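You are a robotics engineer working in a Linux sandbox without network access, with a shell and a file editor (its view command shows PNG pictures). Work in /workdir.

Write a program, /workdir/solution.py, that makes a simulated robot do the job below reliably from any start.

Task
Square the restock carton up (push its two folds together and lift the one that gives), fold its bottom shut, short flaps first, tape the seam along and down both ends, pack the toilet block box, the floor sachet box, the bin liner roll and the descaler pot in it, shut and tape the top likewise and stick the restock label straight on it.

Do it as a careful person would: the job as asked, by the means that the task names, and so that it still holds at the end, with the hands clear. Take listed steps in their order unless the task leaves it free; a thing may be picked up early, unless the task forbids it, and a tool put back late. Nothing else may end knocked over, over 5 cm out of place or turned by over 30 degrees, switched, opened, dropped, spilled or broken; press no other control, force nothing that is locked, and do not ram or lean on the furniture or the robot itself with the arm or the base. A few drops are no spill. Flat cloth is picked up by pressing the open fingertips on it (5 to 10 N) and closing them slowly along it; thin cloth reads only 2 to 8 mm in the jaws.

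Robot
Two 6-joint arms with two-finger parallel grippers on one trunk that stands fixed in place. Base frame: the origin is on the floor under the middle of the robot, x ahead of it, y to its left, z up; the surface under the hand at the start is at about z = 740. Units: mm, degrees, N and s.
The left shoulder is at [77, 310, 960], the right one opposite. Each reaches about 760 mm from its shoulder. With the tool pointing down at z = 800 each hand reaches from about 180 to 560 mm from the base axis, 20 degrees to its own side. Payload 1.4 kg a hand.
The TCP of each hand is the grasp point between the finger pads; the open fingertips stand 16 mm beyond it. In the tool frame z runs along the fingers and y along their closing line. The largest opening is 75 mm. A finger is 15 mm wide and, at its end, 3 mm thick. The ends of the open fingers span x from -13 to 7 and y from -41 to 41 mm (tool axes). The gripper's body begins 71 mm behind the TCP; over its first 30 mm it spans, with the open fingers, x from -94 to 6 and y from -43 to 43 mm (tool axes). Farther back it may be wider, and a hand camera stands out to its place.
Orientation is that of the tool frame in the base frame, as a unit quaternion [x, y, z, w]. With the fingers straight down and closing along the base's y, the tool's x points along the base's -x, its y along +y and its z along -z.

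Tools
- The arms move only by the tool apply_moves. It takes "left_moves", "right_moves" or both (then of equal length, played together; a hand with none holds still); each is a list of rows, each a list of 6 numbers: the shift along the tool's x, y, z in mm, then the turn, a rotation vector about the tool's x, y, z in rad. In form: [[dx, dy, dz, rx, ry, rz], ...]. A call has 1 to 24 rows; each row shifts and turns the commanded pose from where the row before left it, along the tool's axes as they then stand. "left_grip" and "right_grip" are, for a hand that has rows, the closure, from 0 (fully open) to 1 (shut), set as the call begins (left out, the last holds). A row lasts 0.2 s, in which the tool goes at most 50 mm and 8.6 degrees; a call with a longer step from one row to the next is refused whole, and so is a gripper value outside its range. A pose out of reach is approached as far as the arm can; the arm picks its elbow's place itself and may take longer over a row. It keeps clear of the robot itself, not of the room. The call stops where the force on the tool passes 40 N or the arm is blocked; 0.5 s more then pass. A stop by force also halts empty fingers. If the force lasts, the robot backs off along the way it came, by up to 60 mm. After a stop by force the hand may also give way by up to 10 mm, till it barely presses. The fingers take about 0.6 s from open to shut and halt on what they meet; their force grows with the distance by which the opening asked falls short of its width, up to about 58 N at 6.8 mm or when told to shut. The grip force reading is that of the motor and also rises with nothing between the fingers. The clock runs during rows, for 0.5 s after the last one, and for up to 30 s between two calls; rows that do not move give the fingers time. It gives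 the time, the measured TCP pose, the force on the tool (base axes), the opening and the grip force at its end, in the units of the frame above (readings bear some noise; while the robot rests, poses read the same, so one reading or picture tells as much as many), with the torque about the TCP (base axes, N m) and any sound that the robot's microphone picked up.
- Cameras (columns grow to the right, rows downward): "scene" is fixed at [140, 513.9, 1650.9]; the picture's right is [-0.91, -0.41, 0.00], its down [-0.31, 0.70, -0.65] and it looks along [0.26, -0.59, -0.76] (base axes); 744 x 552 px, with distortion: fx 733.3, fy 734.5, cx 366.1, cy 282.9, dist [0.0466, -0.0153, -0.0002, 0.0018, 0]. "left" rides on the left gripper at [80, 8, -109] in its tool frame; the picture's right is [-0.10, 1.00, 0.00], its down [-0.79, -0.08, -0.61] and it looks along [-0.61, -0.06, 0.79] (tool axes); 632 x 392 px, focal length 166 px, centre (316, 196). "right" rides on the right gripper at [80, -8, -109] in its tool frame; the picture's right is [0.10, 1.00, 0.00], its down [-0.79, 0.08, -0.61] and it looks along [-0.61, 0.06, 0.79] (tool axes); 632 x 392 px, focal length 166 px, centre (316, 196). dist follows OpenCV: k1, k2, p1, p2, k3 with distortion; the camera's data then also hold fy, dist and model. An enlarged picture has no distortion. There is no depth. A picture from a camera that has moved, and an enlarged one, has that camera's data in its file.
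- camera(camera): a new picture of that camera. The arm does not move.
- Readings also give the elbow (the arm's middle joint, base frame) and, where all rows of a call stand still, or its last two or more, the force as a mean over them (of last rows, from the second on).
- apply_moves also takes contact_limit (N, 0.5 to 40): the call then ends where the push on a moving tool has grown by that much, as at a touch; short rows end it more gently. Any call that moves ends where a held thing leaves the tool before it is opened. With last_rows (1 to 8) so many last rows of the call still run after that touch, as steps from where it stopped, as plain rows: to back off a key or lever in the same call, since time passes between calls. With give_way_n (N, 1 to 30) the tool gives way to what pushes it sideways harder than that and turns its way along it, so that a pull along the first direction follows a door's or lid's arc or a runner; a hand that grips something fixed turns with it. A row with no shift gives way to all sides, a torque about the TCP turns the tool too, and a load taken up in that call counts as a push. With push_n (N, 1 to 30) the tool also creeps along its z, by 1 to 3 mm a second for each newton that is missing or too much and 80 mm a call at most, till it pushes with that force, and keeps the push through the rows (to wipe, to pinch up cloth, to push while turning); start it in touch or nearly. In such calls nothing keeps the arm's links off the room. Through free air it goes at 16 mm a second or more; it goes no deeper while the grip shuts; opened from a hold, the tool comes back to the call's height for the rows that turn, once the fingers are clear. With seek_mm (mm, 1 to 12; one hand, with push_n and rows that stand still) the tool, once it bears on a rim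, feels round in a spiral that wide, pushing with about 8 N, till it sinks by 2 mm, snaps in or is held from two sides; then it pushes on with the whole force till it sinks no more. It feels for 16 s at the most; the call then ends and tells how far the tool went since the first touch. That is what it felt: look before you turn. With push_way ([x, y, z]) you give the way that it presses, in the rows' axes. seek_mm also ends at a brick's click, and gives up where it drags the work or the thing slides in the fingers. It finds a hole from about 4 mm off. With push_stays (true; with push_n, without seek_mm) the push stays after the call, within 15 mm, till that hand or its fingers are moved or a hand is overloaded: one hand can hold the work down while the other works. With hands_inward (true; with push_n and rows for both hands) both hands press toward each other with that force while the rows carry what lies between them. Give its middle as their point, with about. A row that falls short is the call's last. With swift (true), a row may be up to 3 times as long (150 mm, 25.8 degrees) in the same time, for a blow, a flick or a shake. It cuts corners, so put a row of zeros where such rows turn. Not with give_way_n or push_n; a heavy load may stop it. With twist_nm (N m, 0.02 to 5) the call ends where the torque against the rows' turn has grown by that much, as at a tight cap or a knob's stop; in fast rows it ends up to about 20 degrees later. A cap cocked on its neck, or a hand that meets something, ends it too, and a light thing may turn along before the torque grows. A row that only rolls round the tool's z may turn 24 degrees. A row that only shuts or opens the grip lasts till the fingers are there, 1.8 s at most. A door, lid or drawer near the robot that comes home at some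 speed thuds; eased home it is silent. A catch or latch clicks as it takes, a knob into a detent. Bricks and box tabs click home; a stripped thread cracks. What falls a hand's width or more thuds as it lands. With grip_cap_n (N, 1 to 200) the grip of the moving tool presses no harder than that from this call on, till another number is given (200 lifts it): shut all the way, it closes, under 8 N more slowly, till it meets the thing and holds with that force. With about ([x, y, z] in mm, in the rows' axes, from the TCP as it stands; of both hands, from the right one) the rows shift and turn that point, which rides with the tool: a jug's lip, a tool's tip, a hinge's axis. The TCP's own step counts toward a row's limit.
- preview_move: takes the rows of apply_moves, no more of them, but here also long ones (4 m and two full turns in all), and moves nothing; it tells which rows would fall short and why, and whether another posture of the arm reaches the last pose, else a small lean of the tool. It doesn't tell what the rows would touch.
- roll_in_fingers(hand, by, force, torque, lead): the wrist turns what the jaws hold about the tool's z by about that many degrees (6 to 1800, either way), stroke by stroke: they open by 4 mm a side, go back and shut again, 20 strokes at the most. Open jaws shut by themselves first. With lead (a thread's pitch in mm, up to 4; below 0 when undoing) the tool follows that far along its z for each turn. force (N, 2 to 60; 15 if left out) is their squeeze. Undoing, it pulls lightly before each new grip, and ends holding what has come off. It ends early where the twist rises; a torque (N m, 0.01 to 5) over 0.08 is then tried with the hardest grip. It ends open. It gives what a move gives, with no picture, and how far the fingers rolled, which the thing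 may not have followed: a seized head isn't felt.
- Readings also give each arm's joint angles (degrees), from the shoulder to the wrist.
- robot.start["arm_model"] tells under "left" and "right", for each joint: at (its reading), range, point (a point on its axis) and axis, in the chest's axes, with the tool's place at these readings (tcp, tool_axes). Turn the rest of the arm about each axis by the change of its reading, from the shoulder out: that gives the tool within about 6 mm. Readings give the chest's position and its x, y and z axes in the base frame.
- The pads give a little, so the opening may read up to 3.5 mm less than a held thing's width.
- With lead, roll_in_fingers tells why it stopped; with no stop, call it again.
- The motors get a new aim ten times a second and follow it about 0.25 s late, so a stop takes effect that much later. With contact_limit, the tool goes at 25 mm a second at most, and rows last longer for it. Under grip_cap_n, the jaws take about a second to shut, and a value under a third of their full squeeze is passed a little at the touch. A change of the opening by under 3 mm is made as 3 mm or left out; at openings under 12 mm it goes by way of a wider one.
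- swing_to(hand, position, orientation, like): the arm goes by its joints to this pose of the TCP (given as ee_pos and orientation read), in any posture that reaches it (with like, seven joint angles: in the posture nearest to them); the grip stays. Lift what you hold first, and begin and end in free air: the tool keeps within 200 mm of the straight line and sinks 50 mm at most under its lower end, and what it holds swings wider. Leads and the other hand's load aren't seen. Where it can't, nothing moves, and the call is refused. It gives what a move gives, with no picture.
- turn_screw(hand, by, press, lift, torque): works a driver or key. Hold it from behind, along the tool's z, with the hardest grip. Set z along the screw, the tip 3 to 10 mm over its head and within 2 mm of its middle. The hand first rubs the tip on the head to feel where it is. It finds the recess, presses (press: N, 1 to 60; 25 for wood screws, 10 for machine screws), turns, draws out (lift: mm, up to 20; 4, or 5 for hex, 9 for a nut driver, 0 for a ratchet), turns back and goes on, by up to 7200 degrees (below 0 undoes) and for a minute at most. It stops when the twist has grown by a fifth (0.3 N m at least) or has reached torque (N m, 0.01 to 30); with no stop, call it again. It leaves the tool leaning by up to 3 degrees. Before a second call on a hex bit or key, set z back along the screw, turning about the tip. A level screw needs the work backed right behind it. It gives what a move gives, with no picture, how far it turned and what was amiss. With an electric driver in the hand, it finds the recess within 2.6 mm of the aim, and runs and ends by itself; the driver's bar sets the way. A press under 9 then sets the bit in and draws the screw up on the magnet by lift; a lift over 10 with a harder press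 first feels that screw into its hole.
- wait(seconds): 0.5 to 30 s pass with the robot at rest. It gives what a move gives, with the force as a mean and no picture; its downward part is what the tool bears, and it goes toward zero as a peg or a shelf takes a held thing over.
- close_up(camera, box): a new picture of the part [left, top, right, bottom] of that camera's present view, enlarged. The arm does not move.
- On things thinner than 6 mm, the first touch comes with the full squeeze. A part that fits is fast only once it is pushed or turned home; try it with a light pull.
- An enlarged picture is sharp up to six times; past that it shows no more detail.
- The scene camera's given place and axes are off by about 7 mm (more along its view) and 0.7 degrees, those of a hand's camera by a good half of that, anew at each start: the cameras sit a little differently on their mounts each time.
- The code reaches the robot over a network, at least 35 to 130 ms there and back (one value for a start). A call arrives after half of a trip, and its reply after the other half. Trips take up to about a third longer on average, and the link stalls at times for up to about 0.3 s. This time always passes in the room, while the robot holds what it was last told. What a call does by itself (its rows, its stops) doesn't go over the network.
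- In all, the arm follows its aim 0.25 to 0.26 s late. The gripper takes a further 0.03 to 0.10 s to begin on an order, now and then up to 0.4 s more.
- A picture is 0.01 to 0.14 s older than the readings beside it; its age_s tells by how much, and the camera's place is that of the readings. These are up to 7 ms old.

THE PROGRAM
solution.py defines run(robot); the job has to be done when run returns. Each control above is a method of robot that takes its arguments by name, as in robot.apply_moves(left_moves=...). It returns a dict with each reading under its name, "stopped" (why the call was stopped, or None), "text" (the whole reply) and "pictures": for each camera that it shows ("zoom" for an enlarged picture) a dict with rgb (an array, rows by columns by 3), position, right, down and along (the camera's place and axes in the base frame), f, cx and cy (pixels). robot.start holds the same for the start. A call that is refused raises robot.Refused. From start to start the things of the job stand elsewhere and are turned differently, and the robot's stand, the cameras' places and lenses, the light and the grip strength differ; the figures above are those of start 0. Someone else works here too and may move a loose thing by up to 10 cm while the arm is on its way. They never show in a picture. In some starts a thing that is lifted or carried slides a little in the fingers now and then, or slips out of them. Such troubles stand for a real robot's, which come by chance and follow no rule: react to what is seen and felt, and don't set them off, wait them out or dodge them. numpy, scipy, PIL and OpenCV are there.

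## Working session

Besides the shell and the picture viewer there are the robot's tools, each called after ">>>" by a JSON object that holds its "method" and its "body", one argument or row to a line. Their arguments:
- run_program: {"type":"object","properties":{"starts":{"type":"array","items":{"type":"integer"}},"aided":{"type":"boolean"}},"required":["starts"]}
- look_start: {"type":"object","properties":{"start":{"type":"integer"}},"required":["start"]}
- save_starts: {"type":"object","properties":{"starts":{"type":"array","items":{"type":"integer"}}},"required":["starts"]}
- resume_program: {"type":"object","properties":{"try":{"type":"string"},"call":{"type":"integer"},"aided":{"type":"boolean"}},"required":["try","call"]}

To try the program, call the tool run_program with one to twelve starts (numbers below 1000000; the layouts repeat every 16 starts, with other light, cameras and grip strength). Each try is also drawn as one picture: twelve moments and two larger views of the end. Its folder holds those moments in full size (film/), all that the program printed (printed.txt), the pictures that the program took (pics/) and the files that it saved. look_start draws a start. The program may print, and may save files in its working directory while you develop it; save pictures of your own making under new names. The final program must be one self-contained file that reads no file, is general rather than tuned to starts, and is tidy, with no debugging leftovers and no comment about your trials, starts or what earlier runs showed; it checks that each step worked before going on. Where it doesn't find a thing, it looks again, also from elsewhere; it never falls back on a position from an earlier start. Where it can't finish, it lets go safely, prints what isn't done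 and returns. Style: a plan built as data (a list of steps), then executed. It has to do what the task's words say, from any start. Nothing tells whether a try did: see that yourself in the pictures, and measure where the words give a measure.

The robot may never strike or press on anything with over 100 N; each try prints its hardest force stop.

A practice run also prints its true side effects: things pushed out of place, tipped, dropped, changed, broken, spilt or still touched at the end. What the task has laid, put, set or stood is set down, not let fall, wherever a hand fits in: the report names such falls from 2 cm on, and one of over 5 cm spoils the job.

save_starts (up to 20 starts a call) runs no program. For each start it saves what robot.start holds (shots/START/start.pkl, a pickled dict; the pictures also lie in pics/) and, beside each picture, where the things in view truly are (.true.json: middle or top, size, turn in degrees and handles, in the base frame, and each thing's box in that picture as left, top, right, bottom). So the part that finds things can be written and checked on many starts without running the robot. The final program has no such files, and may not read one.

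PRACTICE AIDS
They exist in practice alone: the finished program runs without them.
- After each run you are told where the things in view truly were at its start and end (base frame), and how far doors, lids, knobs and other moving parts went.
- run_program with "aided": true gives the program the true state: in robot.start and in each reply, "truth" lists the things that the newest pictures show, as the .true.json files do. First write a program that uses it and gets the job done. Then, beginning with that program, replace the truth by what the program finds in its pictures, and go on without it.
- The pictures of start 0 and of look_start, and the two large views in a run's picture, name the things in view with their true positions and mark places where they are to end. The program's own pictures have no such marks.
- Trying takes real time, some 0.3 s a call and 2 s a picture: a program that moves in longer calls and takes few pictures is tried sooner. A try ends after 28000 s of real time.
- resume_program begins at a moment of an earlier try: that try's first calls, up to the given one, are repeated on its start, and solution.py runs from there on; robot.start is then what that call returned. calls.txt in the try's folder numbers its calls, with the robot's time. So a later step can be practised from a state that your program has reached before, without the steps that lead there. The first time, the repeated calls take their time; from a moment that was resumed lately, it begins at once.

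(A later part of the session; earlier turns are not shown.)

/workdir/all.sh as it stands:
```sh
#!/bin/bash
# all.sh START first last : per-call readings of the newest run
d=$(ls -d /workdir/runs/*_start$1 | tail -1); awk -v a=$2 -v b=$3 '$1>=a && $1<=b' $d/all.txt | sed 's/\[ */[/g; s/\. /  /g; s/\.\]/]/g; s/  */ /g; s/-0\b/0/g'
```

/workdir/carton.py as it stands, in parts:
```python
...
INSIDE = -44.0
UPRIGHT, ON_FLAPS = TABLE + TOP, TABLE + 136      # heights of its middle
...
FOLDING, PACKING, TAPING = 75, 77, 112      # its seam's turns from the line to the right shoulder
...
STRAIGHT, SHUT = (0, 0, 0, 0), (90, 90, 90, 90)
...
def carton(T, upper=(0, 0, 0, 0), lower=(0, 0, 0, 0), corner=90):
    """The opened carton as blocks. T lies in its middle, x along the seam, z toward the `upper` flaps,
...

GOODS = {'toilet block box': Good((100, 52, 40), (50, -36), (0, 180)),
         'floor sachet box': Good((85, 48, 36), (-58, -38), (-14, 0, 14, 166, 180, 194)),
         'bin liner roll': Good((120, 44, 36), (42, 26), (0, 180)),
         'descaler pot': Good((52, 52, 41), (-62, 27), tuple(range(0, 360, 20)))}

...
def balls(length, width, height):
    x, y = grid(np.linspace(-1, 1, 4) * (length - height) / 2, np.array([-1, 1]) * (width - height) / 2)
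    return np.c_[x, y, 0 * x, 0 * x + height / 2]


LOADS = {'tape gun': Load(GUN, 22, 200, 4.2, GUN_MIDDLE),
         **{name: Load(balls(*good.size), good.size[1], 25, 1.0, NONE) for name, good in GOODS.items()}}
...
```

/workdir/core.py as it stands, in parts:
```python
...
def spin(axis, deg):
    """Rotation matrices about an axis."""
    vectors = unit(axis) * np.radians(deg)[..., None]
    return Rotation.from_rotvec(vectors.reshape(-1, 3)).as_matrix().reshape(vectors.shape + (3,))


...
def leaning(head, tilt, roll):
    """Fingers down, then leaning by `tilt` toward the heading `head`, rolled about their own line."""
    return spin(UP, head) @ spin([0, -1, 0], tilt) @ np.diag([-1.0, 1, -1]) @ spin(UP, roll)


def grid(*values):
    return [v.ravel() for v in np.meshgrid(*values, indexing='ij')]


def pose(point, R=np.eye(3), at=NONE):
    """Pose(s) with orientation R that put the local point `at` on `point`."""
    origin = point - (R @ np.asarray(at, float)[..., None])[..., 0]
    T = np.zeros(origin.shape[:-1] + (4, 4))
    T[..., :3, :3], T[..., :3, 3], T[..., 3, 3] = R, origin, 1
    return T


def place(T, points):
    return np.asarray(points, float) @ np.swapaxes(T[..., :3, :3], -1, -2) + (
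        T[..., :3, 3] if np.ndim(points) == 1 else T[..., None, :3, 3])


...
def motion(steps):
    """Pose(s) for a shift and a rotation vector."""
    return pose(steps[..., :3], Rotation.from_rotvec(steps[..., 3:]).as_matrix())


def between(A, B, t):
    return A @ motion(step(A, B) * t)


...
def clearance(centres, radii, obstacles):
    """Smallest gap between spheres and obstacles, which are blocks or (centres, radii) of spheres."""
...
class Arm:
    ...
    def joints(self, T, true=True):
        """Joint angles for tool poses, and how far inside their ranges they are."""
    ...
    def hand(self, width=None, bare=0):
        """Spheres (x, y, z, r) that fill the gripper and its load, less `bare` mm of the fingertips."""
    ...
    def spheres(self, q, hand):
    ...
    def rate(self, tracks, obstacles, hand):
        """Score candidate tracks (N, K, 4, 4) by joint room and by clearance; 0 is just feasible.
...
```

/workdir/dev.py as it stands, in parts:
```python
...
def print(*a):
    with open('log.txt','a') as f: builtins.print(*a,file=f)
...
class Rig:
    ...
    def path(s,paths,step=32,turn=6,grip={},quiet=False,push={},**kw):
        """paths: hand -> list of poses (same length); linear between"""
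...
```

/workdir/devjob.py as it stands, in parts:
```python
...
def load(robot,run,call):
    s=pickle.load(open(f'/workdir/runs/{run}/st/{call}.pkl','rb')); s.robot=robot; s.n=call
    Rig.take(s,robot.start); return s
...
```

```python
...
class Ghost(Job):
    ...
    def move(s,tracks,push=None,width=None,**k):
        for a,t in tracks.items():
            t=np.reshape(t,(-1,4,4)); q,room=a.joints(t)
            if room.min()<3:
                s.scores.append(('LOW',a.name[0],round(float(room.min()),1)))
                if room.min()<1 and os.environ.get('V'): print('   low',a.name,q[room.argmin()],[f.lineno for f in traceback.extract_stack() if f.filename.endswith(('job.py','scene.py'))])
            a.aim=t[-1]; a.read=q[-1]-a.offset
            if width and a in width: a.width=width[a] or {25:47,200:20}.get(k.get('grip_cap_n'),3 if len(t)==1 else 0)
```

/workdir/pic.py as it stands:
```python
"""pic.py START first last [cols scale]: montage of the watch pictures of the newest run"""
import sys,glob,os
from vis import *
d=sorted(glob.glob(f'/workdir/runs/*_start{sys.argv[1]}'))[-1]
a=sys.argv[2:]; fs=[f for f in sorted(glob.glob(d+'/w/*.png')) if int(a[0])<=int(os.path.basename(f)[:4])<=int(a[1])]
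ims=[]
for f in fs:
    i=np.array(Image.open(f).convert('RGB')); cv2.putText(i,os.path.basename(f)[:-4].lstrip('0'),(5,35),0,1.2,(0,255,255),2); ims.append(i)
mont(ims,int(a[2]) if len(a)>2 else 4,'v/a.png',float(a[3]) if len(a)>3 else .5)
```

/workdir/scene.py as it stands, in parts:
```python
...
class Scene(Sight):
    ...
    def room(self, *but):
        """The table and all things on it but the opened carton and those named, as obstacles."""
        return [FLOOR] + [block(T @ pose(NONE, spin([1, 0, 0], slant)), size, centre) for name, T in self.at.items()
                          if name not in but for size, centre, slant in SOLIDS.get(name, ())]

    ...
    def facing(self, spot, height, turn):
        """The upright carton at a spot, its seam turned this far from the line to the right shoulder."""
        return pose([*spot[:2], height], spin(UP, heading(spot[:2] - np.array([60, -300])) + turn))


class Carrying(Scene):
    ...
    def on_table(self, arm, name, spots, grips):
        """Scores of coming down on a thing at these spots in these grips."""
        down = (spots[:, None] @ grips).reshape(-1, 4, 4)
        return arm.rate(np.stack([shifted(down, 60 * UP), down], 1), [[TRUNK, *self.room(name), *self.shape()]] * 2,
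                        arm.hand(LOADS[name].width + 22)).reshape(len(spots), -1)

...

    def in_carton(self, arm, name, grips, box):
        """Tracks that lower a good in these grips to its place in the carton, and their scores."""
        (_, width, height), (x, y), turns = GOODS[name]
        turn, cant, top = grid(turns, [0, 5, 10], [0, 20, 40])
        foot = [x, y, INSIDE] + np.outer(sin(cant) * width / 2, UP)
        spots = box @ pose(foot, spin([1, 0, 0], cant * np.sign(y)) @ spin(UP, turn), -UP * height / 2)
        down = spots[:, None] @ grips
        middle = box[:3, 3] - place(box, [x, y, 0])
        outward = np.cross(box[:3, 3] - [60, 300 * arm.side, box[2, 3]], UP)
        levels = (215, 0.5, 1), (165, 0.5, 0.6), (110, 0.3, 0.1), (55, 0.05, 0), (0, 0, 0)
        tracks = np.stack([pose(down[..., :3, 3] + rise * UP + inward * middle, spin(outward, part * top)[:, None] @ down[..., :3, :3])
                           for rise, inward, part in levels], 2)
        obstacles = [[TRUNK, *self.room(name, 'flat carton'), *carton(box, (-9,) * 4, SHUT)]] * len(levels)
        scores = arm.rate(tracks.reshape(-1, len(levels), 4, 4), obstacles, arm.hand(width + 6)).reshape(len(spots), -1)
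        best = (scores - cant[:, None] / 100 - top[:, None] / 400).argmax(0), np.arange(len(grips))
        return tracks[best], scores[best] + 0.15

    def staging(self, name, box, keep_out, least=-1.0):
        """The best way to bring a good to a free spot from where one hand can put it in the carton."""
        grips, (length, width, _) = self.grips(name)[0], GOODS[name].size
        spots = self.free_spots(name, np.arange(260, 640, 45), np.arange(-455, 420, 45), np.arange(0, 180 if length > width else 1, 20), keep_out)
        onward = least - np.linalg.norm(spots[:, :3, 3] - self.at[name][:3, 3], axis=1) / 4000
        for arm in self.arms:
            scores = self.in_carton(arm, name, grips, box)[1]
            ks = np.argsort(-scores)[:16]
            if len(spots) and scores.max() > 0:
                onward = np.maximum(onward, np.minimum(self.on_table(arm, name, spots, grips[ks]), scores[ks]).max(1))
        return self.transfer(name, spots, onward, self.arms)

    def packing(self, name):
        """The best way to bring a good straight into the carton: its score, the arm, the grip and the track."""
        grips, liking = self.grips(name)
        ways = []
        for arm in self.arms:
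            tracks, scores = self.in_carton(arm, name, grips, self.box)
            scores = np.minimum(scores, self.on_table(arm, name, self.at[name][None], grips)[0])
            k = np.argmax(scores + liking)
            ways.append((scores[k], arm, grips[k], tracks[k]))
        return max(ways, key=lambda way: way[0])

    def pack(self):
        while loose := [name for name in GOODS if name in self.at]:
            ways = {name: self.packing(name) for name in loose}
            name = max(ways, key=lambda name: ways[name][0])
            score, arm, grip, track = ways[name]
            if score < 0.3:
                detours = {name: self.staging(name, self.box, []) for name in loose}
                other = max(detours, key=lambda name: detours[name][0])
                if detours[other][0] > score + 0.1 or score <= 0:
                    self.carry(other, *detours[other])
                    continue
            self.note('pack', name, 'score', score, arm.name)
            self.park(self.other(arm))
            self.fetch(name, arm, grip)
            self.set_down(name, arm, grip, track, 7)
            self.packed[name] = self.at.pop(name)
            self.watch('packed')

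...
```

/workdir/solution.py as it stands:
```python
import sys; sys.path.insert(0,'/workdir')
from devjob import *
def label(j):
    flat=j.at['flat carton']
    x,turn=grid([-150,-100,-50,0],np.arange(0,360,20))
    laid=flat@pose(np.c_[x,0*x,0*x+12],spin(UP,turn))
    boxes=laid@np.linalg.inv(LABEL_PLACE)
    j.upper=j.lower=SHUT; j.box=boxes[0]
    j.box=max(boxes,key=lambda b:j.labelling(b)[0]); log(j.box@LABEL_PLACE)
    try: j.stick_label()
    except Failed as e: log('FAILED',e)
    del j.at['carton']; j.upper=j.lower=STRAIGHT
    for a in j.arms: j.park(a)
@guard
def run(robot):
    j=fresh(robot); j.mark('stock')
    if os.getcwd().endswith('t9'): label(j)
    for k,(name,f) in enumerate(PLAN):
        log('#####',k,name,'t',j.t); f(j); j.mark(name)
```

View /workdir/v/a.png

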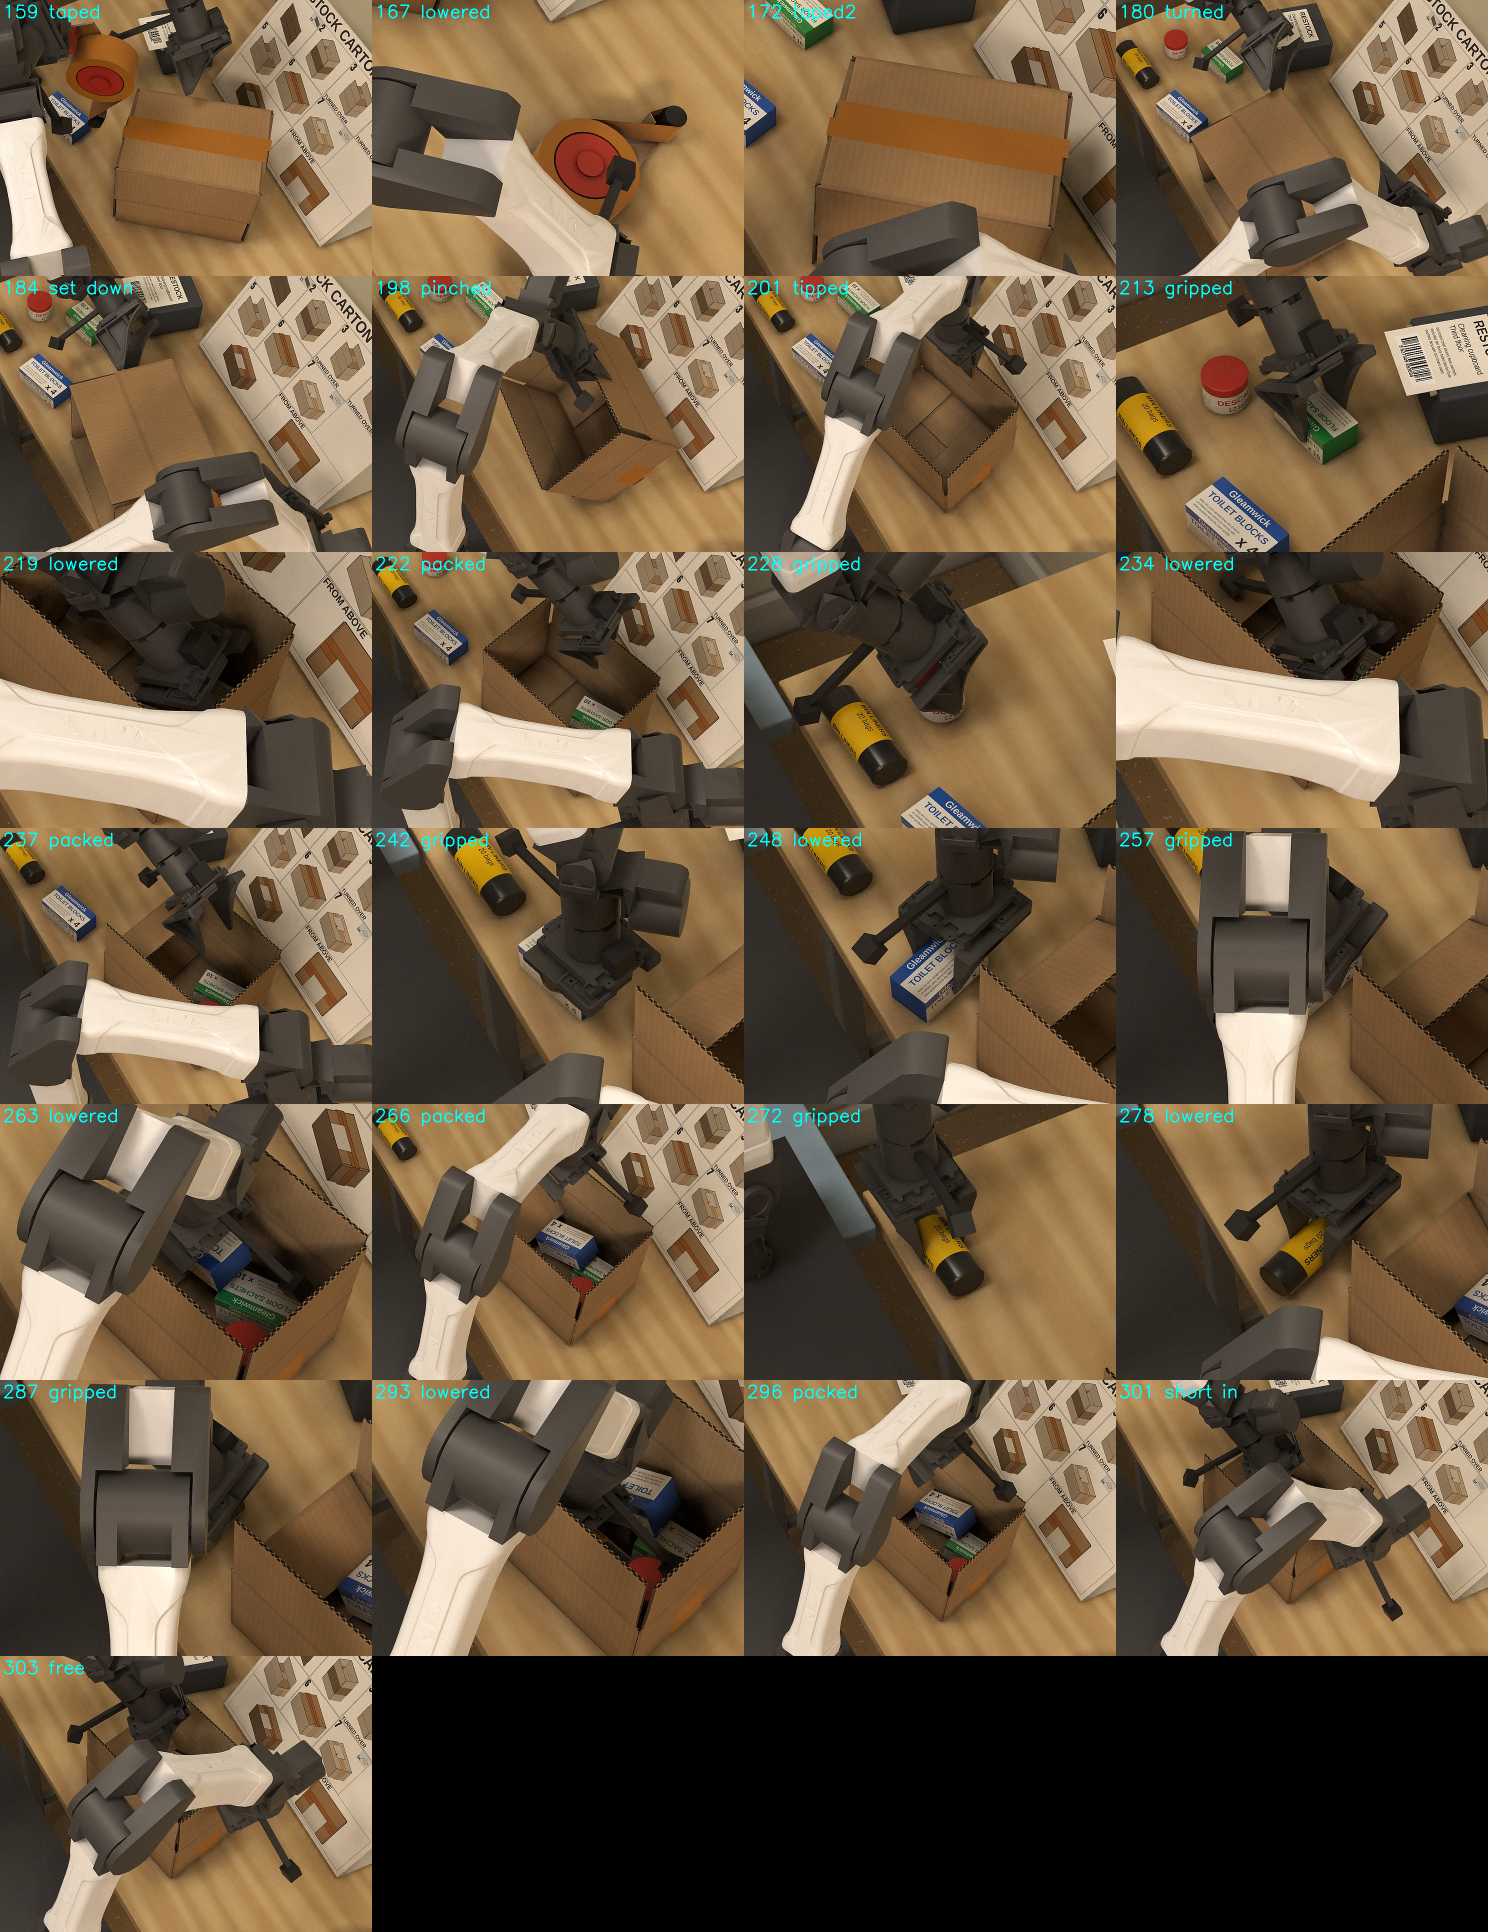

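```bash
cd /workdir && cat > /tmp/t.py <<'E'
import sys; sys.path.insert(0,'/workdir')
from devjob import *
def gaps(arm,T,blocks,hand):
    c,r=arm.spheres(arm.joints(T)[0],hand)
    g=np.array([[clearance(c[i:i+1],r[i:i+1],[b]) for b in blocks] for i in range(len(c))])
    out=[]
    for k in (1,4,7,10):
        i=g[:,k].argmin(); out.append((int(g[i,k]),'limb%d'%i if i<11 else tuple(hand[i-11].astype(int).tolist())))
    return out
for n,name in ((207,'floor sachet box'),(222,'descaler pot')):
    j=pickle.load(open(f'runs/059_start2/st/{n}.pkl','rb'))
    score,arm,grip,track=j.packing(name); print(name,score,arm.name)
    B=carton(j.box,STRAIGHT,SHUT); I=np.linalg.inv(j.box)
    for a,b in zip(track,track[1:]):
        for t in (0,.5):
            T=between(a,b,t); print((I@T)[:3,3].round(),(I@T)[:3,2],(I@T)[:3,0],gaps(arm,T,B,arm.hand(55)))
    T=track[-1]; print((I@T)[:3,3].round(),gaps(arm,T,B,arm.hand(55)))
E
python3 /tmp/t.py; ./all.sh 2 229 237 | cut -c1-120
```

```text
floor sachet box 0.875086199224594 left
[-35. -16. 199.] [-0.6 -0.3 -0.7] [ 0.7  0.1 -0.7] [(80, (87, 8, -123, 21)), (83, (-4, -29, 12, 3)), (85, (2, -31, 0, 4)), (64, (2, 29, 12, 3))]
[-35. -16. 174.] [-0.6 -0.3 -0.7] [ 0.7  0.1 -0.7] [(55, (87, 8, -123, 21)), (69, (-4, -29, 12, 3)), (69, (-1, -37, -40, 11)), (45, (2, 29, 12, 3))]
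[-35. -16. 149.] [-0.6 -0.3 -0.7] [ 0.7  0.1 -0.7] [(30, (87, 8, -123, 21)), (62, (-4, -29, 12, 3)), (52, (-1, -37, -40, 11)), (33, (2, 29, 12, 3))]
[-41. -20. 122.] [-0.6 -0.3 -0.7] [ 0.7  0.1 -0.7] [(6, (87, 8, -123, 21)), (53, (-23, -32, -10, 5)), (41, (-6, -37, -60, 16)), (28, (-14, 31, 0, 4))]
[-47. -24.  94.] [-0.6 -0.3 -0.7] [ 0.7  0.1 -0.7] [(0, (87, 8, -123, 21)), (40, (-54, -37, -40, 11)), (38, (-6, -37, -60, 16)), (23, (-1, 37, -40, 11))]
[-54. -29.  67.] [-0.6 -0.3 -0.7] [ 0.7  0.1 -0.7] [(7, (87, 8, -123, 21)), (25, (-80, -37, -60, 16)), (43, (-6, -37, -60, 16)), (15, (-54, 37, -40, 11))]
[-61. -33.  39.] [-0.6 -0.3 -0.7] [ 0.7  0.1 -0.7] [(15, (87, 8, -123, 21)), (9, (-80, -37, -60, 16)), (47, (-6, -37, -60, 16)), (9, (-80, 37, -60, 16))]
[-63. -34.  12.] [-0.6 -0.3 -0.7] [ 0.7  0.1 -0.7] [(16, (87, 8, -123, 21)), (8, (-80, -37, -60, 16)), (39, 'limb10'), (8, (-80, 37, -60, 16))]
[-64. -35. -16.] [(27, (87, 8, -123, 21)), (6, (-80, -37, -60, 16)), (32, 'limb7'), (7, (-80, 37, -60, 16))]
descaler pot 0.687484327952067 left
[-31.  11. 202.] [-0.8 -0.  -0.5] [ 0.5 -0.1 -0.8] [(41, (87, 8, -123, 21)), (95, (2, -29, 12, 3)), (68, (2, -29, 12, 3)), (81, (87, 8, -123, 21))]
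[-31.  11. 177.] [-0.8 -0.  -0.6] [ 0.6 -0.  -0.8] [(25, (87, 8, -123, 21)), (82, (-4, -29, 12, 3)), (50, (2, -29, 12, 3)), (69, (2, 29, 12, 3))]
[-31.  11. 152.] [-0.8  0.  -0.6] [ 0.6 -0.  -0.8] [(9, (87, 8, -123, 21)), (73, (-4, 29, 12, 3)), (39, (2, -31, 0, 4)), (59, (-1, 37, -40, 11))]
[-37.  14. 125.] [-0.7  0.  -0.7] [ 0.7  0.  -0.7] [(-5, (87, 8, -123, 21)), (66, (-4, 29, 12, 3)), (26, (-1, -37, -40, 11)), (49, (-1, 37, -40, 11))]
[-43.  16.  97.] [-0.7  0.1 -0.7] [ 0.7  0.  -0.7] [(-6, (87, 8, -123, 21)), (56, (-42, 35, -30, 8)), (19, (-6, -37, -60, 16)), (42, (-6, 37, -60, 16))]
[-51.  20.  70.] [-0.7  0.1 -0.8] [ 0.8  0.1 -0.7] [(1, (87, 8, -123, 21)), (40, (-80, 37, -60, 16)), (13, (-6, -37, -60, 16)), (43, (-44, 37, -60, 16))]
[-59.  23.  42.] [-0.6  0.1 -0.8] [ 0.8  0.1 -0.6] [(10, (87, 8, -123, 21)), (20, (-80, 37, -60, 16)), (10, (-6, -37, -60, 16)), (44, (-80, 37, -60, 16))]
[-60.  24.  15.] [-0.6  0.1 -0.8] [ 0.8  0.1 -0.6] [(11, (87, 8, -123, 21)), (18, (-80, -37, -60, 16)), (10, (-6, -37, -60, 16)), (44, (-80, 37, -60, 16))]
[-62.  24. -13.] [(19, (87, 8, -123, 21)), (17, (-80, 37, -60, 16)), (11, (-44, -37, -60, 16)), (45, 'limb9')]
229 451.1 | l [383 311 823] e[1 1 3] P[0 0 0] F[0 0 -4] w51 q[-3 0 150 -10 88 -2] | r [301 -454 987] e[-3 -3 0] P[0 0 0]
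230 456.4 | l [411 -169 989] e[0 1 0] P[0 0 0] F[-6 8 -4] w51 q[48 30 80 14 69 -18] | r [301 -454 987] e[-3 -3 -1] P[0 0
231 459.6 | l [414 -212 818] e[11 -11 22] P[0 0 0] F[2 -2 3] w51 q[51 59 59 21 72 -16] | r [301 -454 987] e[-3 -3 -1] P[
232 460.8 | l [413 -210 799] e[10 -9 28] P[0 0 0] F[-3 2 5] w51 q[51 61 60 20 72 -16] | r [301 -454 987] e[-3 -3 -1] P[0
233 461.8 | l [412 -207 793] e[9 -7 22] P[0 0 0] F[4 -4 5] w51 q[51 61 61 19 73 -16] | r [301 -454 987] e[-3 -3 -1] P[0 
235 462.9 | l [412 -208 793] e[9 -7 22] P[0 0 0] F[-1 1 5] w59 q[51 61 61 19 72 -16] | r [301 -454 987] e[-3 -3 -1] P[0 
236 466.6 | l [413 -169 986] e[3 1 -3] P[0 0 0] F[1 -2 0] w59 q[48 31 80 14 69 -18] | r [301 -454 987] e[-3 -3 -1] P[0 0
```

```bash
cd /workdir && python3 pic.py 9 0 34 4 .55
```

```text
(no output)
```

View /workdir/v/a.png

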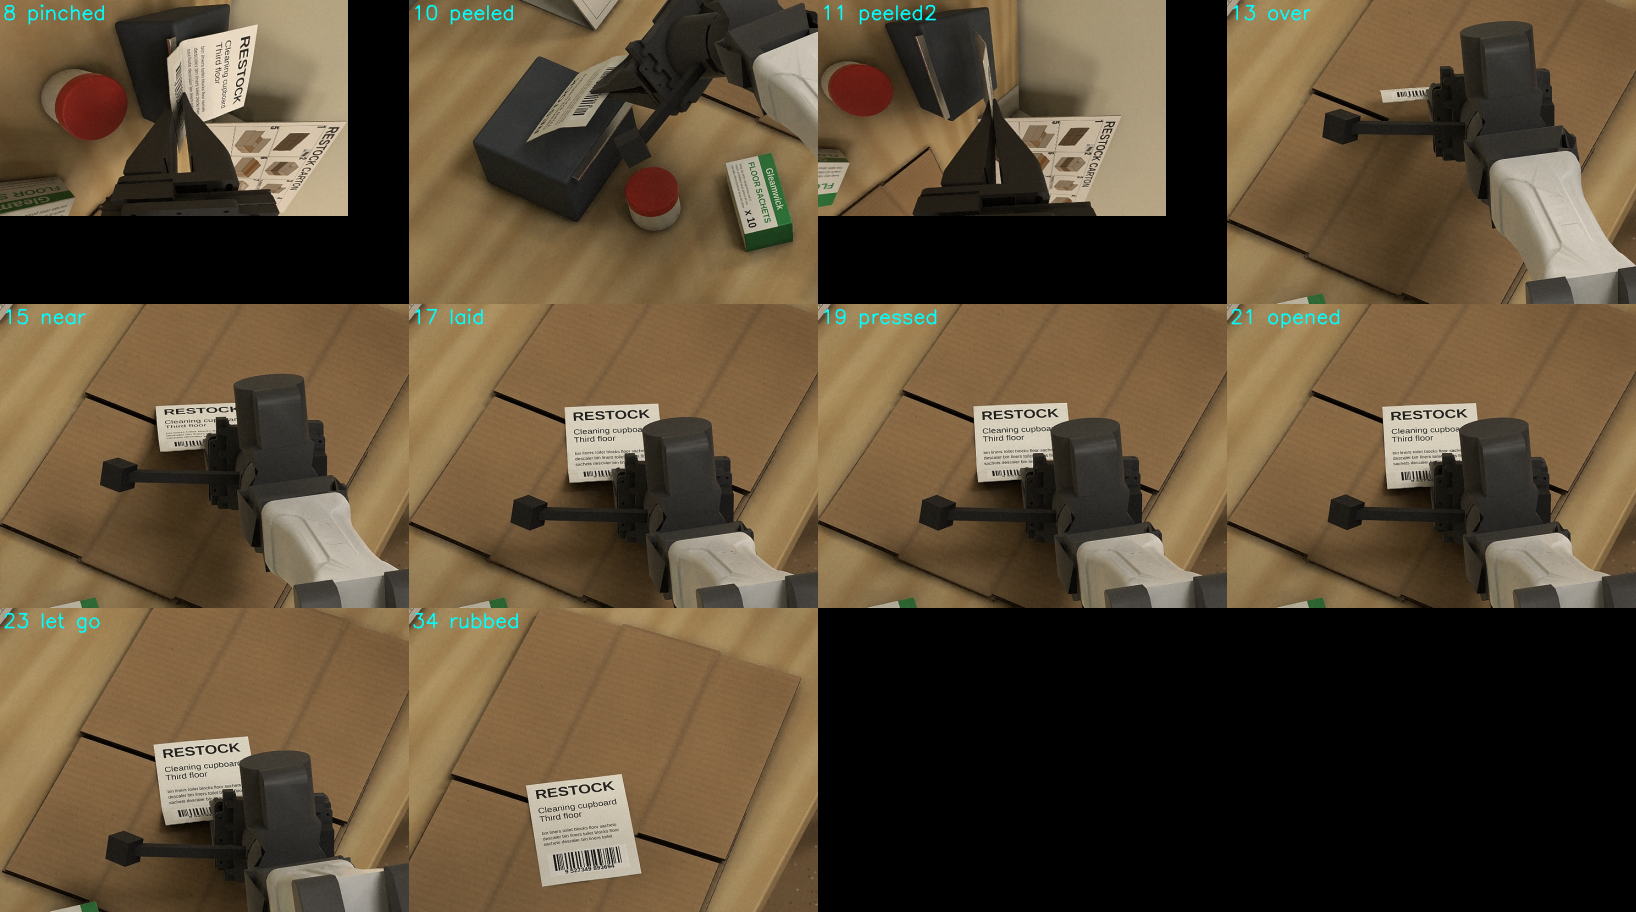

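```bash
cd /workdir
grep -h "see [1-3] " runs/059_start9/log.txt; python3 - <<'E'
import os,glob,re
d='runs/059_start2'
calls={int(l.split()[0]):(float(l.split()[1]),l.split()[3]) for l in open(d+'/calls.txt') if l[0].isdigit()}
ms=sorted((int(os.path.basename(f)[:-4]),os.path.getmtime(f)) for f in glob.glob(d+'/st/*.pkl'))
p=ms[0]
for n,t in ms[1:]:
    if n-p[0]>=22:
        pics=sum(calls[k][1] in('close_up','camera') for k in range(p[0]+1,n+1))
        print(n,'sim',round(calls[n][0]-calls.get(p[0],(0,))[0]),'real',round(t-p[1]),'pics',pics); p=(n,t)
print(os.path.getmtime(d+'/film.png')-ms[-1][1], ms[0][1]-os.path.getmtime(d+'/solution.py'))
E
nproc; ps aux --sort=-%cpu | head -4 | cut -c1-150
```

```text
  see 1 label 1 [702.   7. 815.] -90 [78. 36.] ERR [ 7. -8.  0.] -0.5
  see 2 toilet block box 1 [369.   0. 760.] -85 [75. 37.] ERR [-3. -9.  0.] -0.2
  see 3 floor sachet box 1 [505.  16. 758.] 132 [74. 50.] ERR [-1. -7.  0.] -0.8
31 sim 51 real 101 pics 6
53 sim 47 real 98 pics 7
78 sim 44 real 88 pics 5
107 sim 53 real 111 pics 8
133 sim 49 real 97 pics 8
155 sim 56 real 132 pics 1
180 sim 54 real 114 pics 5
207 sim 53 real 103 pics 9
234 sim 56 real 129 pics 7
257 sim 45 real 102 pics 6
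287 sim 59 real 107 pics 7
309 sim 39 real 90 pics 8
-1798312419.838876 0.7955653667449951
2
USER       PID %CPU %MEM    VSZ   RSS TTY      STAT START   TIME COMMAND
root         1  0.2  0.3  66116 14084 ?        S<Ll 12:51   0:52 /process_api --firecracker-init --addr 0.0.0.0:2024 --max-ws-buffer-size 32768 --bloc
root      6568  0.1  0.0      0     0 ?        I    16:55   0:15 [kdamond.0]
```

```bash
cd /workdir && cp scene.py scene_v1.py && python3 - <<'E'
s=open('scene.py').read()
a=s.index("    def in_carton(self"); b=s.index("    def staging(self")
new='''    def in_carton(self, arm, name, grips, box):
        """For each grip, the best tool pose in which a good comes to rest at its place in the carton, and its score."""
        (_, width, height), (x, y), turns = GOODS[name]
        turn, cant, inward = grid(turns, [6, 12, 18, 24], [0, 7])
        foot = np.c_[x - np.sign(x) * inward, y + 0 * cant, INSIDE + sin(cant) * width / 2]
        spots = box @ pose(foot, spin([1, 0, 0], cant * np.sign(y)) @ spin(UP, turn), -UP * height / 2)
        down = spots[:, None] @ grips
        obstacles = [TRUNK, *self.room(name, 'flat carton'), *carton(box, (2,) * 4, SHUT)]
        scores = arm.rate(down.reshape(-1, 1, 4, 4), [obstacles], arm.hand(width + 6)).reshape(len(spots), -1)
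        best = (scores.clip(None, 1.3) - cant[:, None] / 100 - inward[:, None] / 25).argmax(0), np.arange(len(grips))
        return down[best], scores[best]

    def way_in(self, arm, name, grip, down):
        """Tool poses that lead a good down between the flaps as far from them as can be, and their score."""
        load = LOADS[name]
        hand = np.r_[arm.hand(load.width + 6), np.c_[place(np.linalg.inv(grip), load.balls[:, :3]), load.balls[:, 3] - 4]]
        blocks = carton(self.box, (5,) * 4)
        obstacles = [[TRUNK, *self.room(name)[1:], *blocks[::3], *blocks[1::3]]]
        nudges = np.transpose(grid([-9, 0, 9], [-6, 0, 6], [22], [-0.09, 0, 0.09], [-0.09, 0, 0.09], [0]))
        shifts, turns = nudges[:, :3] @ self.box[:3, :3].T, motion(nudges * [0, 0, 0, 1, 1, 1])[:, :3, :3]
        turns, effort = self.box[:3, :3] @ turns @ self.box[:3, :3].T, np.count_nonzero(nudges, axis=1) / 60
        ways = [(0, [down], 9)]
        for k in range(11):
            picks = np.flatnonzero(~nudges[:, :2].any(1) | (k > 1))
            poses = np.concatenate([pose(way[0][:3, 3] + shifts[picks], turns[picks] @ way[0][:3, :3]) for _, way, _ in ways])
            scores = arm.rate(poses[:, None], obstacles, hand).reshape(len(ways), -1)
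            costs = [[way[0]] for way in ways] + np.exp(-2 * scores.clip(None, 1.6)) * 4 + effort[picks]
            order = np.argsort(costs, axis=None)
            order = order[np.sort(np.unique(poses[order].reshape(-1, 16).round(1), axis=0, return_index=True)[1])[:12]]
            ways = [(costs.flat[i], [poses[i], *ways[i // len(picks)][1]], min(ways[i // len(picks)][2], scores.flat[i])) for i in order]
        return np.array(ways[0][1]), ways[0][2]

'''
s=s[:a]+new+s[b:]
a=s.index("    def packing(self"); b=s.index("    def pack(self")
new='''    def packing(self, name):
        """The best way to bring a good straight into the carton: its score, the arm, the grip and the track."""
        grips, liking = self.grips(name)
        options = []
        for arm in self.arms:
            downs, scores = self.in_carton(arm, name, grips, self.box)
            scores = np.minimum(scores, self.on_table(arm, name, self.at[name][None], grips)[0] + 0.4)
            options += [(scores[k] + liking[k], scores[k], arm, grips[k], downs[k]) for k in np.argsort(-scores - liking)[:3]]
        ways = [(0, None, None, None)]
        for _, score, arm, grip, down in sorted(options, key=lambda option: -option[0])[:3]:
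            if score > max(0.4, ways[-1][0] + 0.1):
                track, free = self.way_in(arm, name, grip, down)
                ways = sorted(ways + [(min(score, free + 0.2), arm, grip, track)], key=lambda way: way[0])
        return ways[-1]

'''
s=s[:a]+new+s[b:]
open('scene.py','w').write(s)
s=open('carton.py').read()
s=s.replace("(50, -36)","(53, -42)").replace("(-58, -38), (-14, 0, 14, 166, 180, 194)","(-57, -43), (-10, 0, 10, 170, 180, 190)").replace("(42, 26)","(43, 39)").replace("(-62, 27)","(-62, 36)")
open('carton.py','w').write(s)
E
cat > /tmp/t.py <<'E'
import sys,time; sys.path.insert(0,'/workdir')
from devjob import *
j=pickle.load(open(f'runs/059_start2/st/207.pkl','rb'))
j.at={'carton':j.box}
for box in (j.box,j.facing([470,-130],UPRIGHT,PACKING)):
  j.box=box; I=np.linalg.inv(box)
  for name in GOODS:
    grips,liking=j.grips(name)
    for arm in j.arms:
        t=time.time(); downs,sc=j.in_carton(arm,name,grips,box); t1=time.time()-t
        k=np.argmax(sc+liking)
        tr,free=j.way_in(arm,name,grips[k],downs[k])
        print(name,arm.name,round(sc[k],2),round(free,2),(sc>.6).sum(),'z',(I@tr[-1])[:3,2],'x',(I@tr[-1])[:3,0],(I@tr[-1])[:3,3],'top',(I@tr[0])[:3,2],(I@tr[0])[:3,3],round(t1,1),round(time.time()-t,1))
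E
python3 /tmp/t.py
```

```text
toilet block box left 0.01 -0.37 0 z [-0.4 -0.2 -0.9] x [ 0.9 -0.1 -0.4] [ 46.  -36.2 -11.2] top [-0.5 -0.4 -0.8] [ 46.  -18.2 230.8] 0.0 0.1
toilet block box right 0.91 0.42 16 z [ 0.5 -0.3 -0.8] x [-0.8 -0.2 -0.5] [ 53.  -33.3  -9.3] top [ 0.5 -0.3 -0.9] [ 44.  -21.3 232.7] 0.0 0.1
floor sachet box left 0.7 0.58 16 z [-0.6 -0.3 -0.7] x [ 0.8 -0.  -0.7] [-57.  -38.  -15.5] top [-0.7 -0.5 -0.6] [-48.  -14.  226.5] 0.0 0.1
floor sachet box right 0.61 0.68 6 z [-0.5 -0.3 -0.8] x [ 0.8 -0.2 -0.5] [-57.  -33.2 -12.3] top [-0.3 -0.4 -0.9] [-66.  -15.2 229.7] 0.1 0.2
bin liner roll left -0.13 -0.46 0 z [-0.1  0.1 -1. ] x [ 1.   0.  -0.1] [ 56.3  36.5 -17.8] top [-0.7  0.2 -0.7] [ 47.3  18.5 224.2] 0.0 0.1
bin liner roll right -0.07 -0.18 0 z [ 0.3 -0.  -1. ] x [1.  0.  0.3] [ 43.   31.  -12.5] top [ 0.4 -0.3 -0.9] [ 34.    7.  229.5] 0.1 0.2
descaler pot left 0.85 0.8 36 z [-0.6  0.2 -0.7] x [ 0.8  0.2 -0.6] [-62.   27.   -8.4] top [-0.9  0.2 -0.3] [-80.   15.  233.6] 0.0 0.1
descaler pot right -0.2 -0.6 0 z [-0.7  0.1 -0.7] x [ 0.7  0.1 -0.7] [-62.   33.  -12.4] top [-0.3 -0.4 -0.9] [-62.   15.  229.6] 0.3 0.4
toilet block box left 0.01 -0.35 0 z [-0.4 -0.2 -0.9] x [ 0.9 -0.1 -0.4] [ 46.  -36.2 -11.2] top [-0.7 -0.3 -0.6] [ 37.  -18.2 230.8] 0.0 0.1
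toilet block box right 0.91 0.42 16 z [ 0.5 -0.3 -0.8] x [-0.8 -0.2 -0.5] [ 53.  -33.3  -9.3] top [ 0.5 -0.3 -0.8] [ 44.  -21.3 232.7] 0.0 0.1
floor sachet box left 0.82 0.8 6 z [-0.7 -0.2 -0.6] x [ 0.7 -0.2 -0.7] [-63.5 -35.6 -13.8] top [-0.8 -0.4 -0.5] [-54.5 -23.6 228.2] 0.0 0.1
floor sachet box right 0.61 0.68 6 z [-0.5 -0.3 -0.8] x [ 0.8 -0.2 -0.5] [-57.  -33.2 -12.3] top [-0.2 -0.4 -0.9] [-84.  -21.2 229.7] 0.1 0.2
bin liner roll left -0.26 -0.13 0 z [-0.4  0.1 -0.9] x [ 0.9  0.  -0.4] [ 43.   36.5 -17.8] top [-0.9  0.1 -0.5] [ 43.   12.5 224.2] 0.0 0.1
bin liner roll right -0.07 -0.18 0 z [ 0.3 -0.  -1. ] x [1.  0.  0.3] [ 43.   31.  -12.5] top [ 0.4 -0.3 -0.9] [ 34.    7.  229.5] 0.0 0.1
descaler pot left 0.25 0.61 0 z [-0.7  0.1 -0.7] x [ 0.7  0.2 -0.7] [-62.   30.  -10.2] top [-1.   0.2 -0.1] [-62.   18.  231.8] 0.0 0.1
descaler pot right -0.15 -0.54 0 z [-0.7  0.1 -0.7] x [ 0.7  0.1 -0.7] [-62.   33.  -12.4] top [-0.1 -0.3 -0.9] [-71.    9.  229.6] 0.2 0.3
```

```bash
cd /workdir && cat > /tmp/t.py <<'E'
import sys,time; sys.path.insert(0,'/workdir')
from devjob import *
j=pickle.load(open(f'runs/059_start2/st/207.pkl','rb'))
j.at={'carton':j.box}; box=j.box; I=np.linalg.inv(box)
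B=carton(box,(2,)*4,SHUT)
def gaps(arm,T,hand):
    c,r=arm.spheres(arm.joints(T)[0],hand)
    g=np.array([[clearance(c[i:i+1],r[i:i+1],[b]) for b in B] for i in range(len(c))])
    i,k=np.unravel_index(g.argmin(),g.shape); return int(g[i,k]),int(k),'limb%d'%i if i<11 else tuple(hand[i-11].astype(int).tolist())
arm=j.right
for cant in (0,10,20):
  for lean in (-40,-30,-20,-10,0,10,20,30,40):
    for flip in (0,180):
        R=spin([1,0,0],cant)@spin([0,1,0],lean)@leaning(flip,0,0)
        T=box@pose(np.array([43,39-cant*.5,-14.]),R); q,room=arm.joints(T)
        if gaps(arm,T,arm.hand(50))[0]>-8: print(cant,lean,flip,(I@T)[:3,2],(I@T)[:3,0],q.round(),room.round(),gaps(arm,T,arm.hand(50)))
E
python3 /tmp/t.py
```

```text
0 -30 0 [ 0.5 -0.  -0.9] [-0.9  0.  -0.5] [ 28.  32. 114.  26.  61. -75.] 40.0 (-7, 7, (-80, 35, -60, 16))
0 -30 180 [ 0.5 -0.  -0.9] [ 0.9 -0.   0.5] [ 15.  39. 115.  25.  60.  91.] 27.0 (-7, 6, (-44, -35, -60, 16))
0 -20 0 [ 0.3 -0.  -0.9] [-0.9 -0.  -0.3] [ 32.  33. 111.  29.  71. -72.] 43.0 (-7, 7, (-80, 35, -60, 16))
0 -20 180 [ 0.3 -0.  -0.9] [ 0.9 -0.   0.3] [ 19.  36. 115.  27.  70.  95.] 23.0 (-6, 6, (-6, -35, -60, 16))
0 10 180 [-0.2  0.  -1. ] [ 1.  -0.  -0.2] [ 32.  35. 108.  40. 100. 108.] 10.0 (-7, 7, (-80, -35, -60, 16))
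```

```bash
cd /workdir && sed -i 's/if gaps(arm,T,arm.hand(50))\[0\]>-8: /if cant and room>0 and abs(lean)>=20: /' /tmp/t.py && python3 /tmp/t.py
```

```text
10 -40 0 [ 0.6  0.1 -0.8] [-0.8  0.1 -0.6] [ 23.  41. 102.  40.  49. -80.] 35.0 (-22, 10, 'limb9')
10 -40 180 [ 0.6  0.1 -0.8] [ 0.8 -0.1  0.6] [ 12.  49. 104.  39.  50.  87.] 31.0 (-23, 4, 'limb8')
10 -30 0 [ 0.5  0.2 -0.9] [-0.9  0.1 -0.5] [ 27.  40. 100.  42.  59. -76.] 39.0 (-20, 10, 'limb9')
10 -30 180 [ 0.5  0.2 -0.9] [ 0.9 -0.1  0.5] [ 15.  46. 103.  41.  60.  91.] 27.0 (-14, 10, 'limb9')
10 -20 0 [ 0.3  0.2 -0.9] [-0.9  0.1 -0.3] [ 31.  41.  97.  46.  68. -73.] 41.0 (-17, 10, 'limb9')
10 -20 180 [ 0.3  0.2 -0.9] [ 0.9 -0.1  0.3] [ 19.  43. 102.  43.  69.  94.] 24.0 (-18, 10, 'limb9')
10 20 0 [-0.3  0.2 -0.9] [-0.9 -0.1  0.3] [ 46.  57.  76.  66. 102. -59.] 21.0 (-29, 1, (-44, 0, -112, 31))
10 20 180 [-0.3  0.2 -0.9] [ 0.9  0.1 -0.3] [ 35.  46.  88.  62. 105. 111.] 7.0 (-18, 10, 'limb9')
10 30 0 [-0.5  0.2 -0.9] [-0.9 -0.1  0.5] [ 48.  63.  68.  73. 110. -55.] 14.0 (-21, 0, (-44, 22, -82, 22))
10 30 180 [-0.5  0.2 -0.9] [ 0.9  0.1 -0.5] [ 39.  51.  82.  69. 113. 116.] 2.0 (-39, 1, 'limb9')
10 40 0 [-0.6  0.1 -0.8] [-0.8 -0.1  0.6] [ 51.  71.  60.  82. 116. -50.] 5.0 (-14, 0, (-44, 22, -82, 22))
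20 -40 0 [ 0.6  0.3 -0.7] [-0.8  0.2 -0.6] [ 22.  50.  88.  57.  48. -81.] 30.0 (-33, 10, 'limb9')
20 -40 180 [ 0.6  0.3 -0.7] [ 0.8 -0.2  0.6] [13. 56. 92. 54. 51. 87.] 31.0 (-26, 10, 'limb9')
20 -30 0 [ 0.5  0.3 -0.8] [-0.9  0.2 -0.5] [ 26.  50.  84.  59.  57. -78.] 28.0 (-29, 10, 'limb9')
20 -30 180 [ 0.5  0.3 -0.8] [ 0.9 -0.2  0.5] [15. 53. 91. 56. 60. 90.] 28.0 (-36, 10, 'limb9')
20 -20 0 [ 0.3  0.3 -0.9] [-0.9  0.1 -0.3] [ 30.  51.  81.  62.  66. -75.] 25.0 (-28, 10, 'limb9')
20 -20 180 [ 0.3  0.3 -0.9] [ 0.9 -0.1  0.3] [19. 52. 88. 59. 69. 94.] 24.0 (-39, 10, 'limb9')
20 20 0 [-0.3  0.3 -0.9] [-0.9 -0.1  0.3] [ 44.  67.  59.  81.  98. -63.] 6.0 (-29, 1, (-44, 0, -112, 31))
20 20 180 [-0.3  0.3 -0.9] [ 0.9  0.1 -0.3] [ 34.  57.  72.  77. 103. 108.] 10.0 (-34, 10, 'limb9')
20 30 180 [-0.5  0.3 -0.8] [ 0.9  0.2 -0.5] [ 37.  61.  65.  84. 111. 112.] 3.0 (-40, 10, 'limb9')
```

```bash
cd /workdir && python3 - <<'E'
s=open('scene.py').read()
s=s.replace("turn, cant, inward = grid(turns, [6, 12, 18, 24], [0, 7])","turn, cant, inward = grid(turns, [12, 18, 24, 30] if y < 0 else [-4, 0, 4, 8], [0, 7])")
s=s.replace("INSIDE + sin(cant) * width / 2]","INSIDE + np.abs(sin(cant)) * width / 2]")
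open('scene.py','w').write(s)
E
cat > /tmp/t.py <<'E'
import sys,time; sys.path.insert(0,'/workdir')
from devjob import *
j=pickle.load(open(f'runs/059_start2/st/207.pkl','rb'))
j.at={'carton':j.box}
for name,ys in zip(GOODS,[(-44,-50),(-44,-50),(22,16,10),(28,22,16)]):
  for y in ys:
    g=GOODS[name]; GOODS[name]=g._replace(slot=(g.slot[0],y)); o=[]
    for box in (j.facing([420,-130],UPRIGHT,PACKING),j.facing([470,-130],UPRIGHT,PACKING),j.facing([445,-130],UPRIGHT,90)):
      j.box=box; I=np.linalg.inv(box)
      grips,liking=j.grips(name)
      for arm in j.arms:
        downs,sc=j.in_carton(arm,name,grips,box)
        k=np.argmax(sc+liking)
        tr,free=j.way_in(arm,name,grips[k],downs[k])
        o.append(f'{arm.name[0]} {sc[k]:.2f} {free:.2f} n{(sc>.6).sum()}')
      o.append('|')
    print(name,y,*o)
E
python3 /tmp/t.py
```

```text
toilet block box -44 l 0.01 -0.37 n0 r 0.86 0.42 n16 | l 0.01 -0.35 n0 r 0.86 0.42 n16 | l 0.01 -0.37 n0 r 0.94 0.68 n10 |
toilet block box -50 l 0.01 -0.36 n0 r 0.75 0.41 n14 | l 0.01 -0.36 n0 r 0.75 0.41 n14 | l 0.01 -0.36 n0 r 0.75 0.41 n10 |
floor sachet box -44 l 0.76 0.64 n12 r 0.61 0.71 n6 | l 0.64 0.58 n6 r 0.61 0.71 n6 | l 0.76 0.58 n10 r 0.67 0.56 n12 |
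floor sachet box -50 l 0.67 0.52 n12 r 0.67 0.40 n8 | l 0.65 0.52 n4 r 0.67 0.40 n8 | l 0.67 0.52 n6 r 0.61 0.65 n8 |
bin liner roll 22 l -0.13 -0.28 n0 r 0.34 0.29 n0 | l -0.26 -0.07 n0 r 0.35 0.31 n0 | l -0.13 -0.44 n0 r 0.21 0.17 n0 |
bin liner roll 16 l -0.13 -0.29 n0 r 0.65 0.26 n8 | l -0.26 -0.07 n0 r 0.65 0.26 n8 | l -0.13 -0.44 n0 r 0.42 0.17 n0 |
bin liner roll 10 l -0.13 -0.29 n0 r 0.60 0.26 n0 | l -0.26 -0.07 n0 r 0.58 0.26 n2 | l -0.26 -0.07 n0 r 0.43 0.30 n0 |
descaler pot 28 l 0.94 0.77 n36 r -0.03 -0.37 n0 | l 0.44 0.71 n0 r -0.03 -0.37 n0 | l 0.78 0.76 n18 r -0.03 -0.37 n0 |
descaler pot 22 l 0.97 0.75 n36 r 0.03 -0.04 n0 | l 0.72 0.71 n18 r 0.03 -0.02 n0 | l 1.07 0.76 n18 r 0.06 -0.12 n0 |
descaler pot 16 l 1.01 0.81 n36 r 0.23 0.06 n0 | l 0.78 0.70 n18 r 0.22 0.06 n0 | l 0.84 0.76 n36 r 0.22 -0.08 n0 |
```

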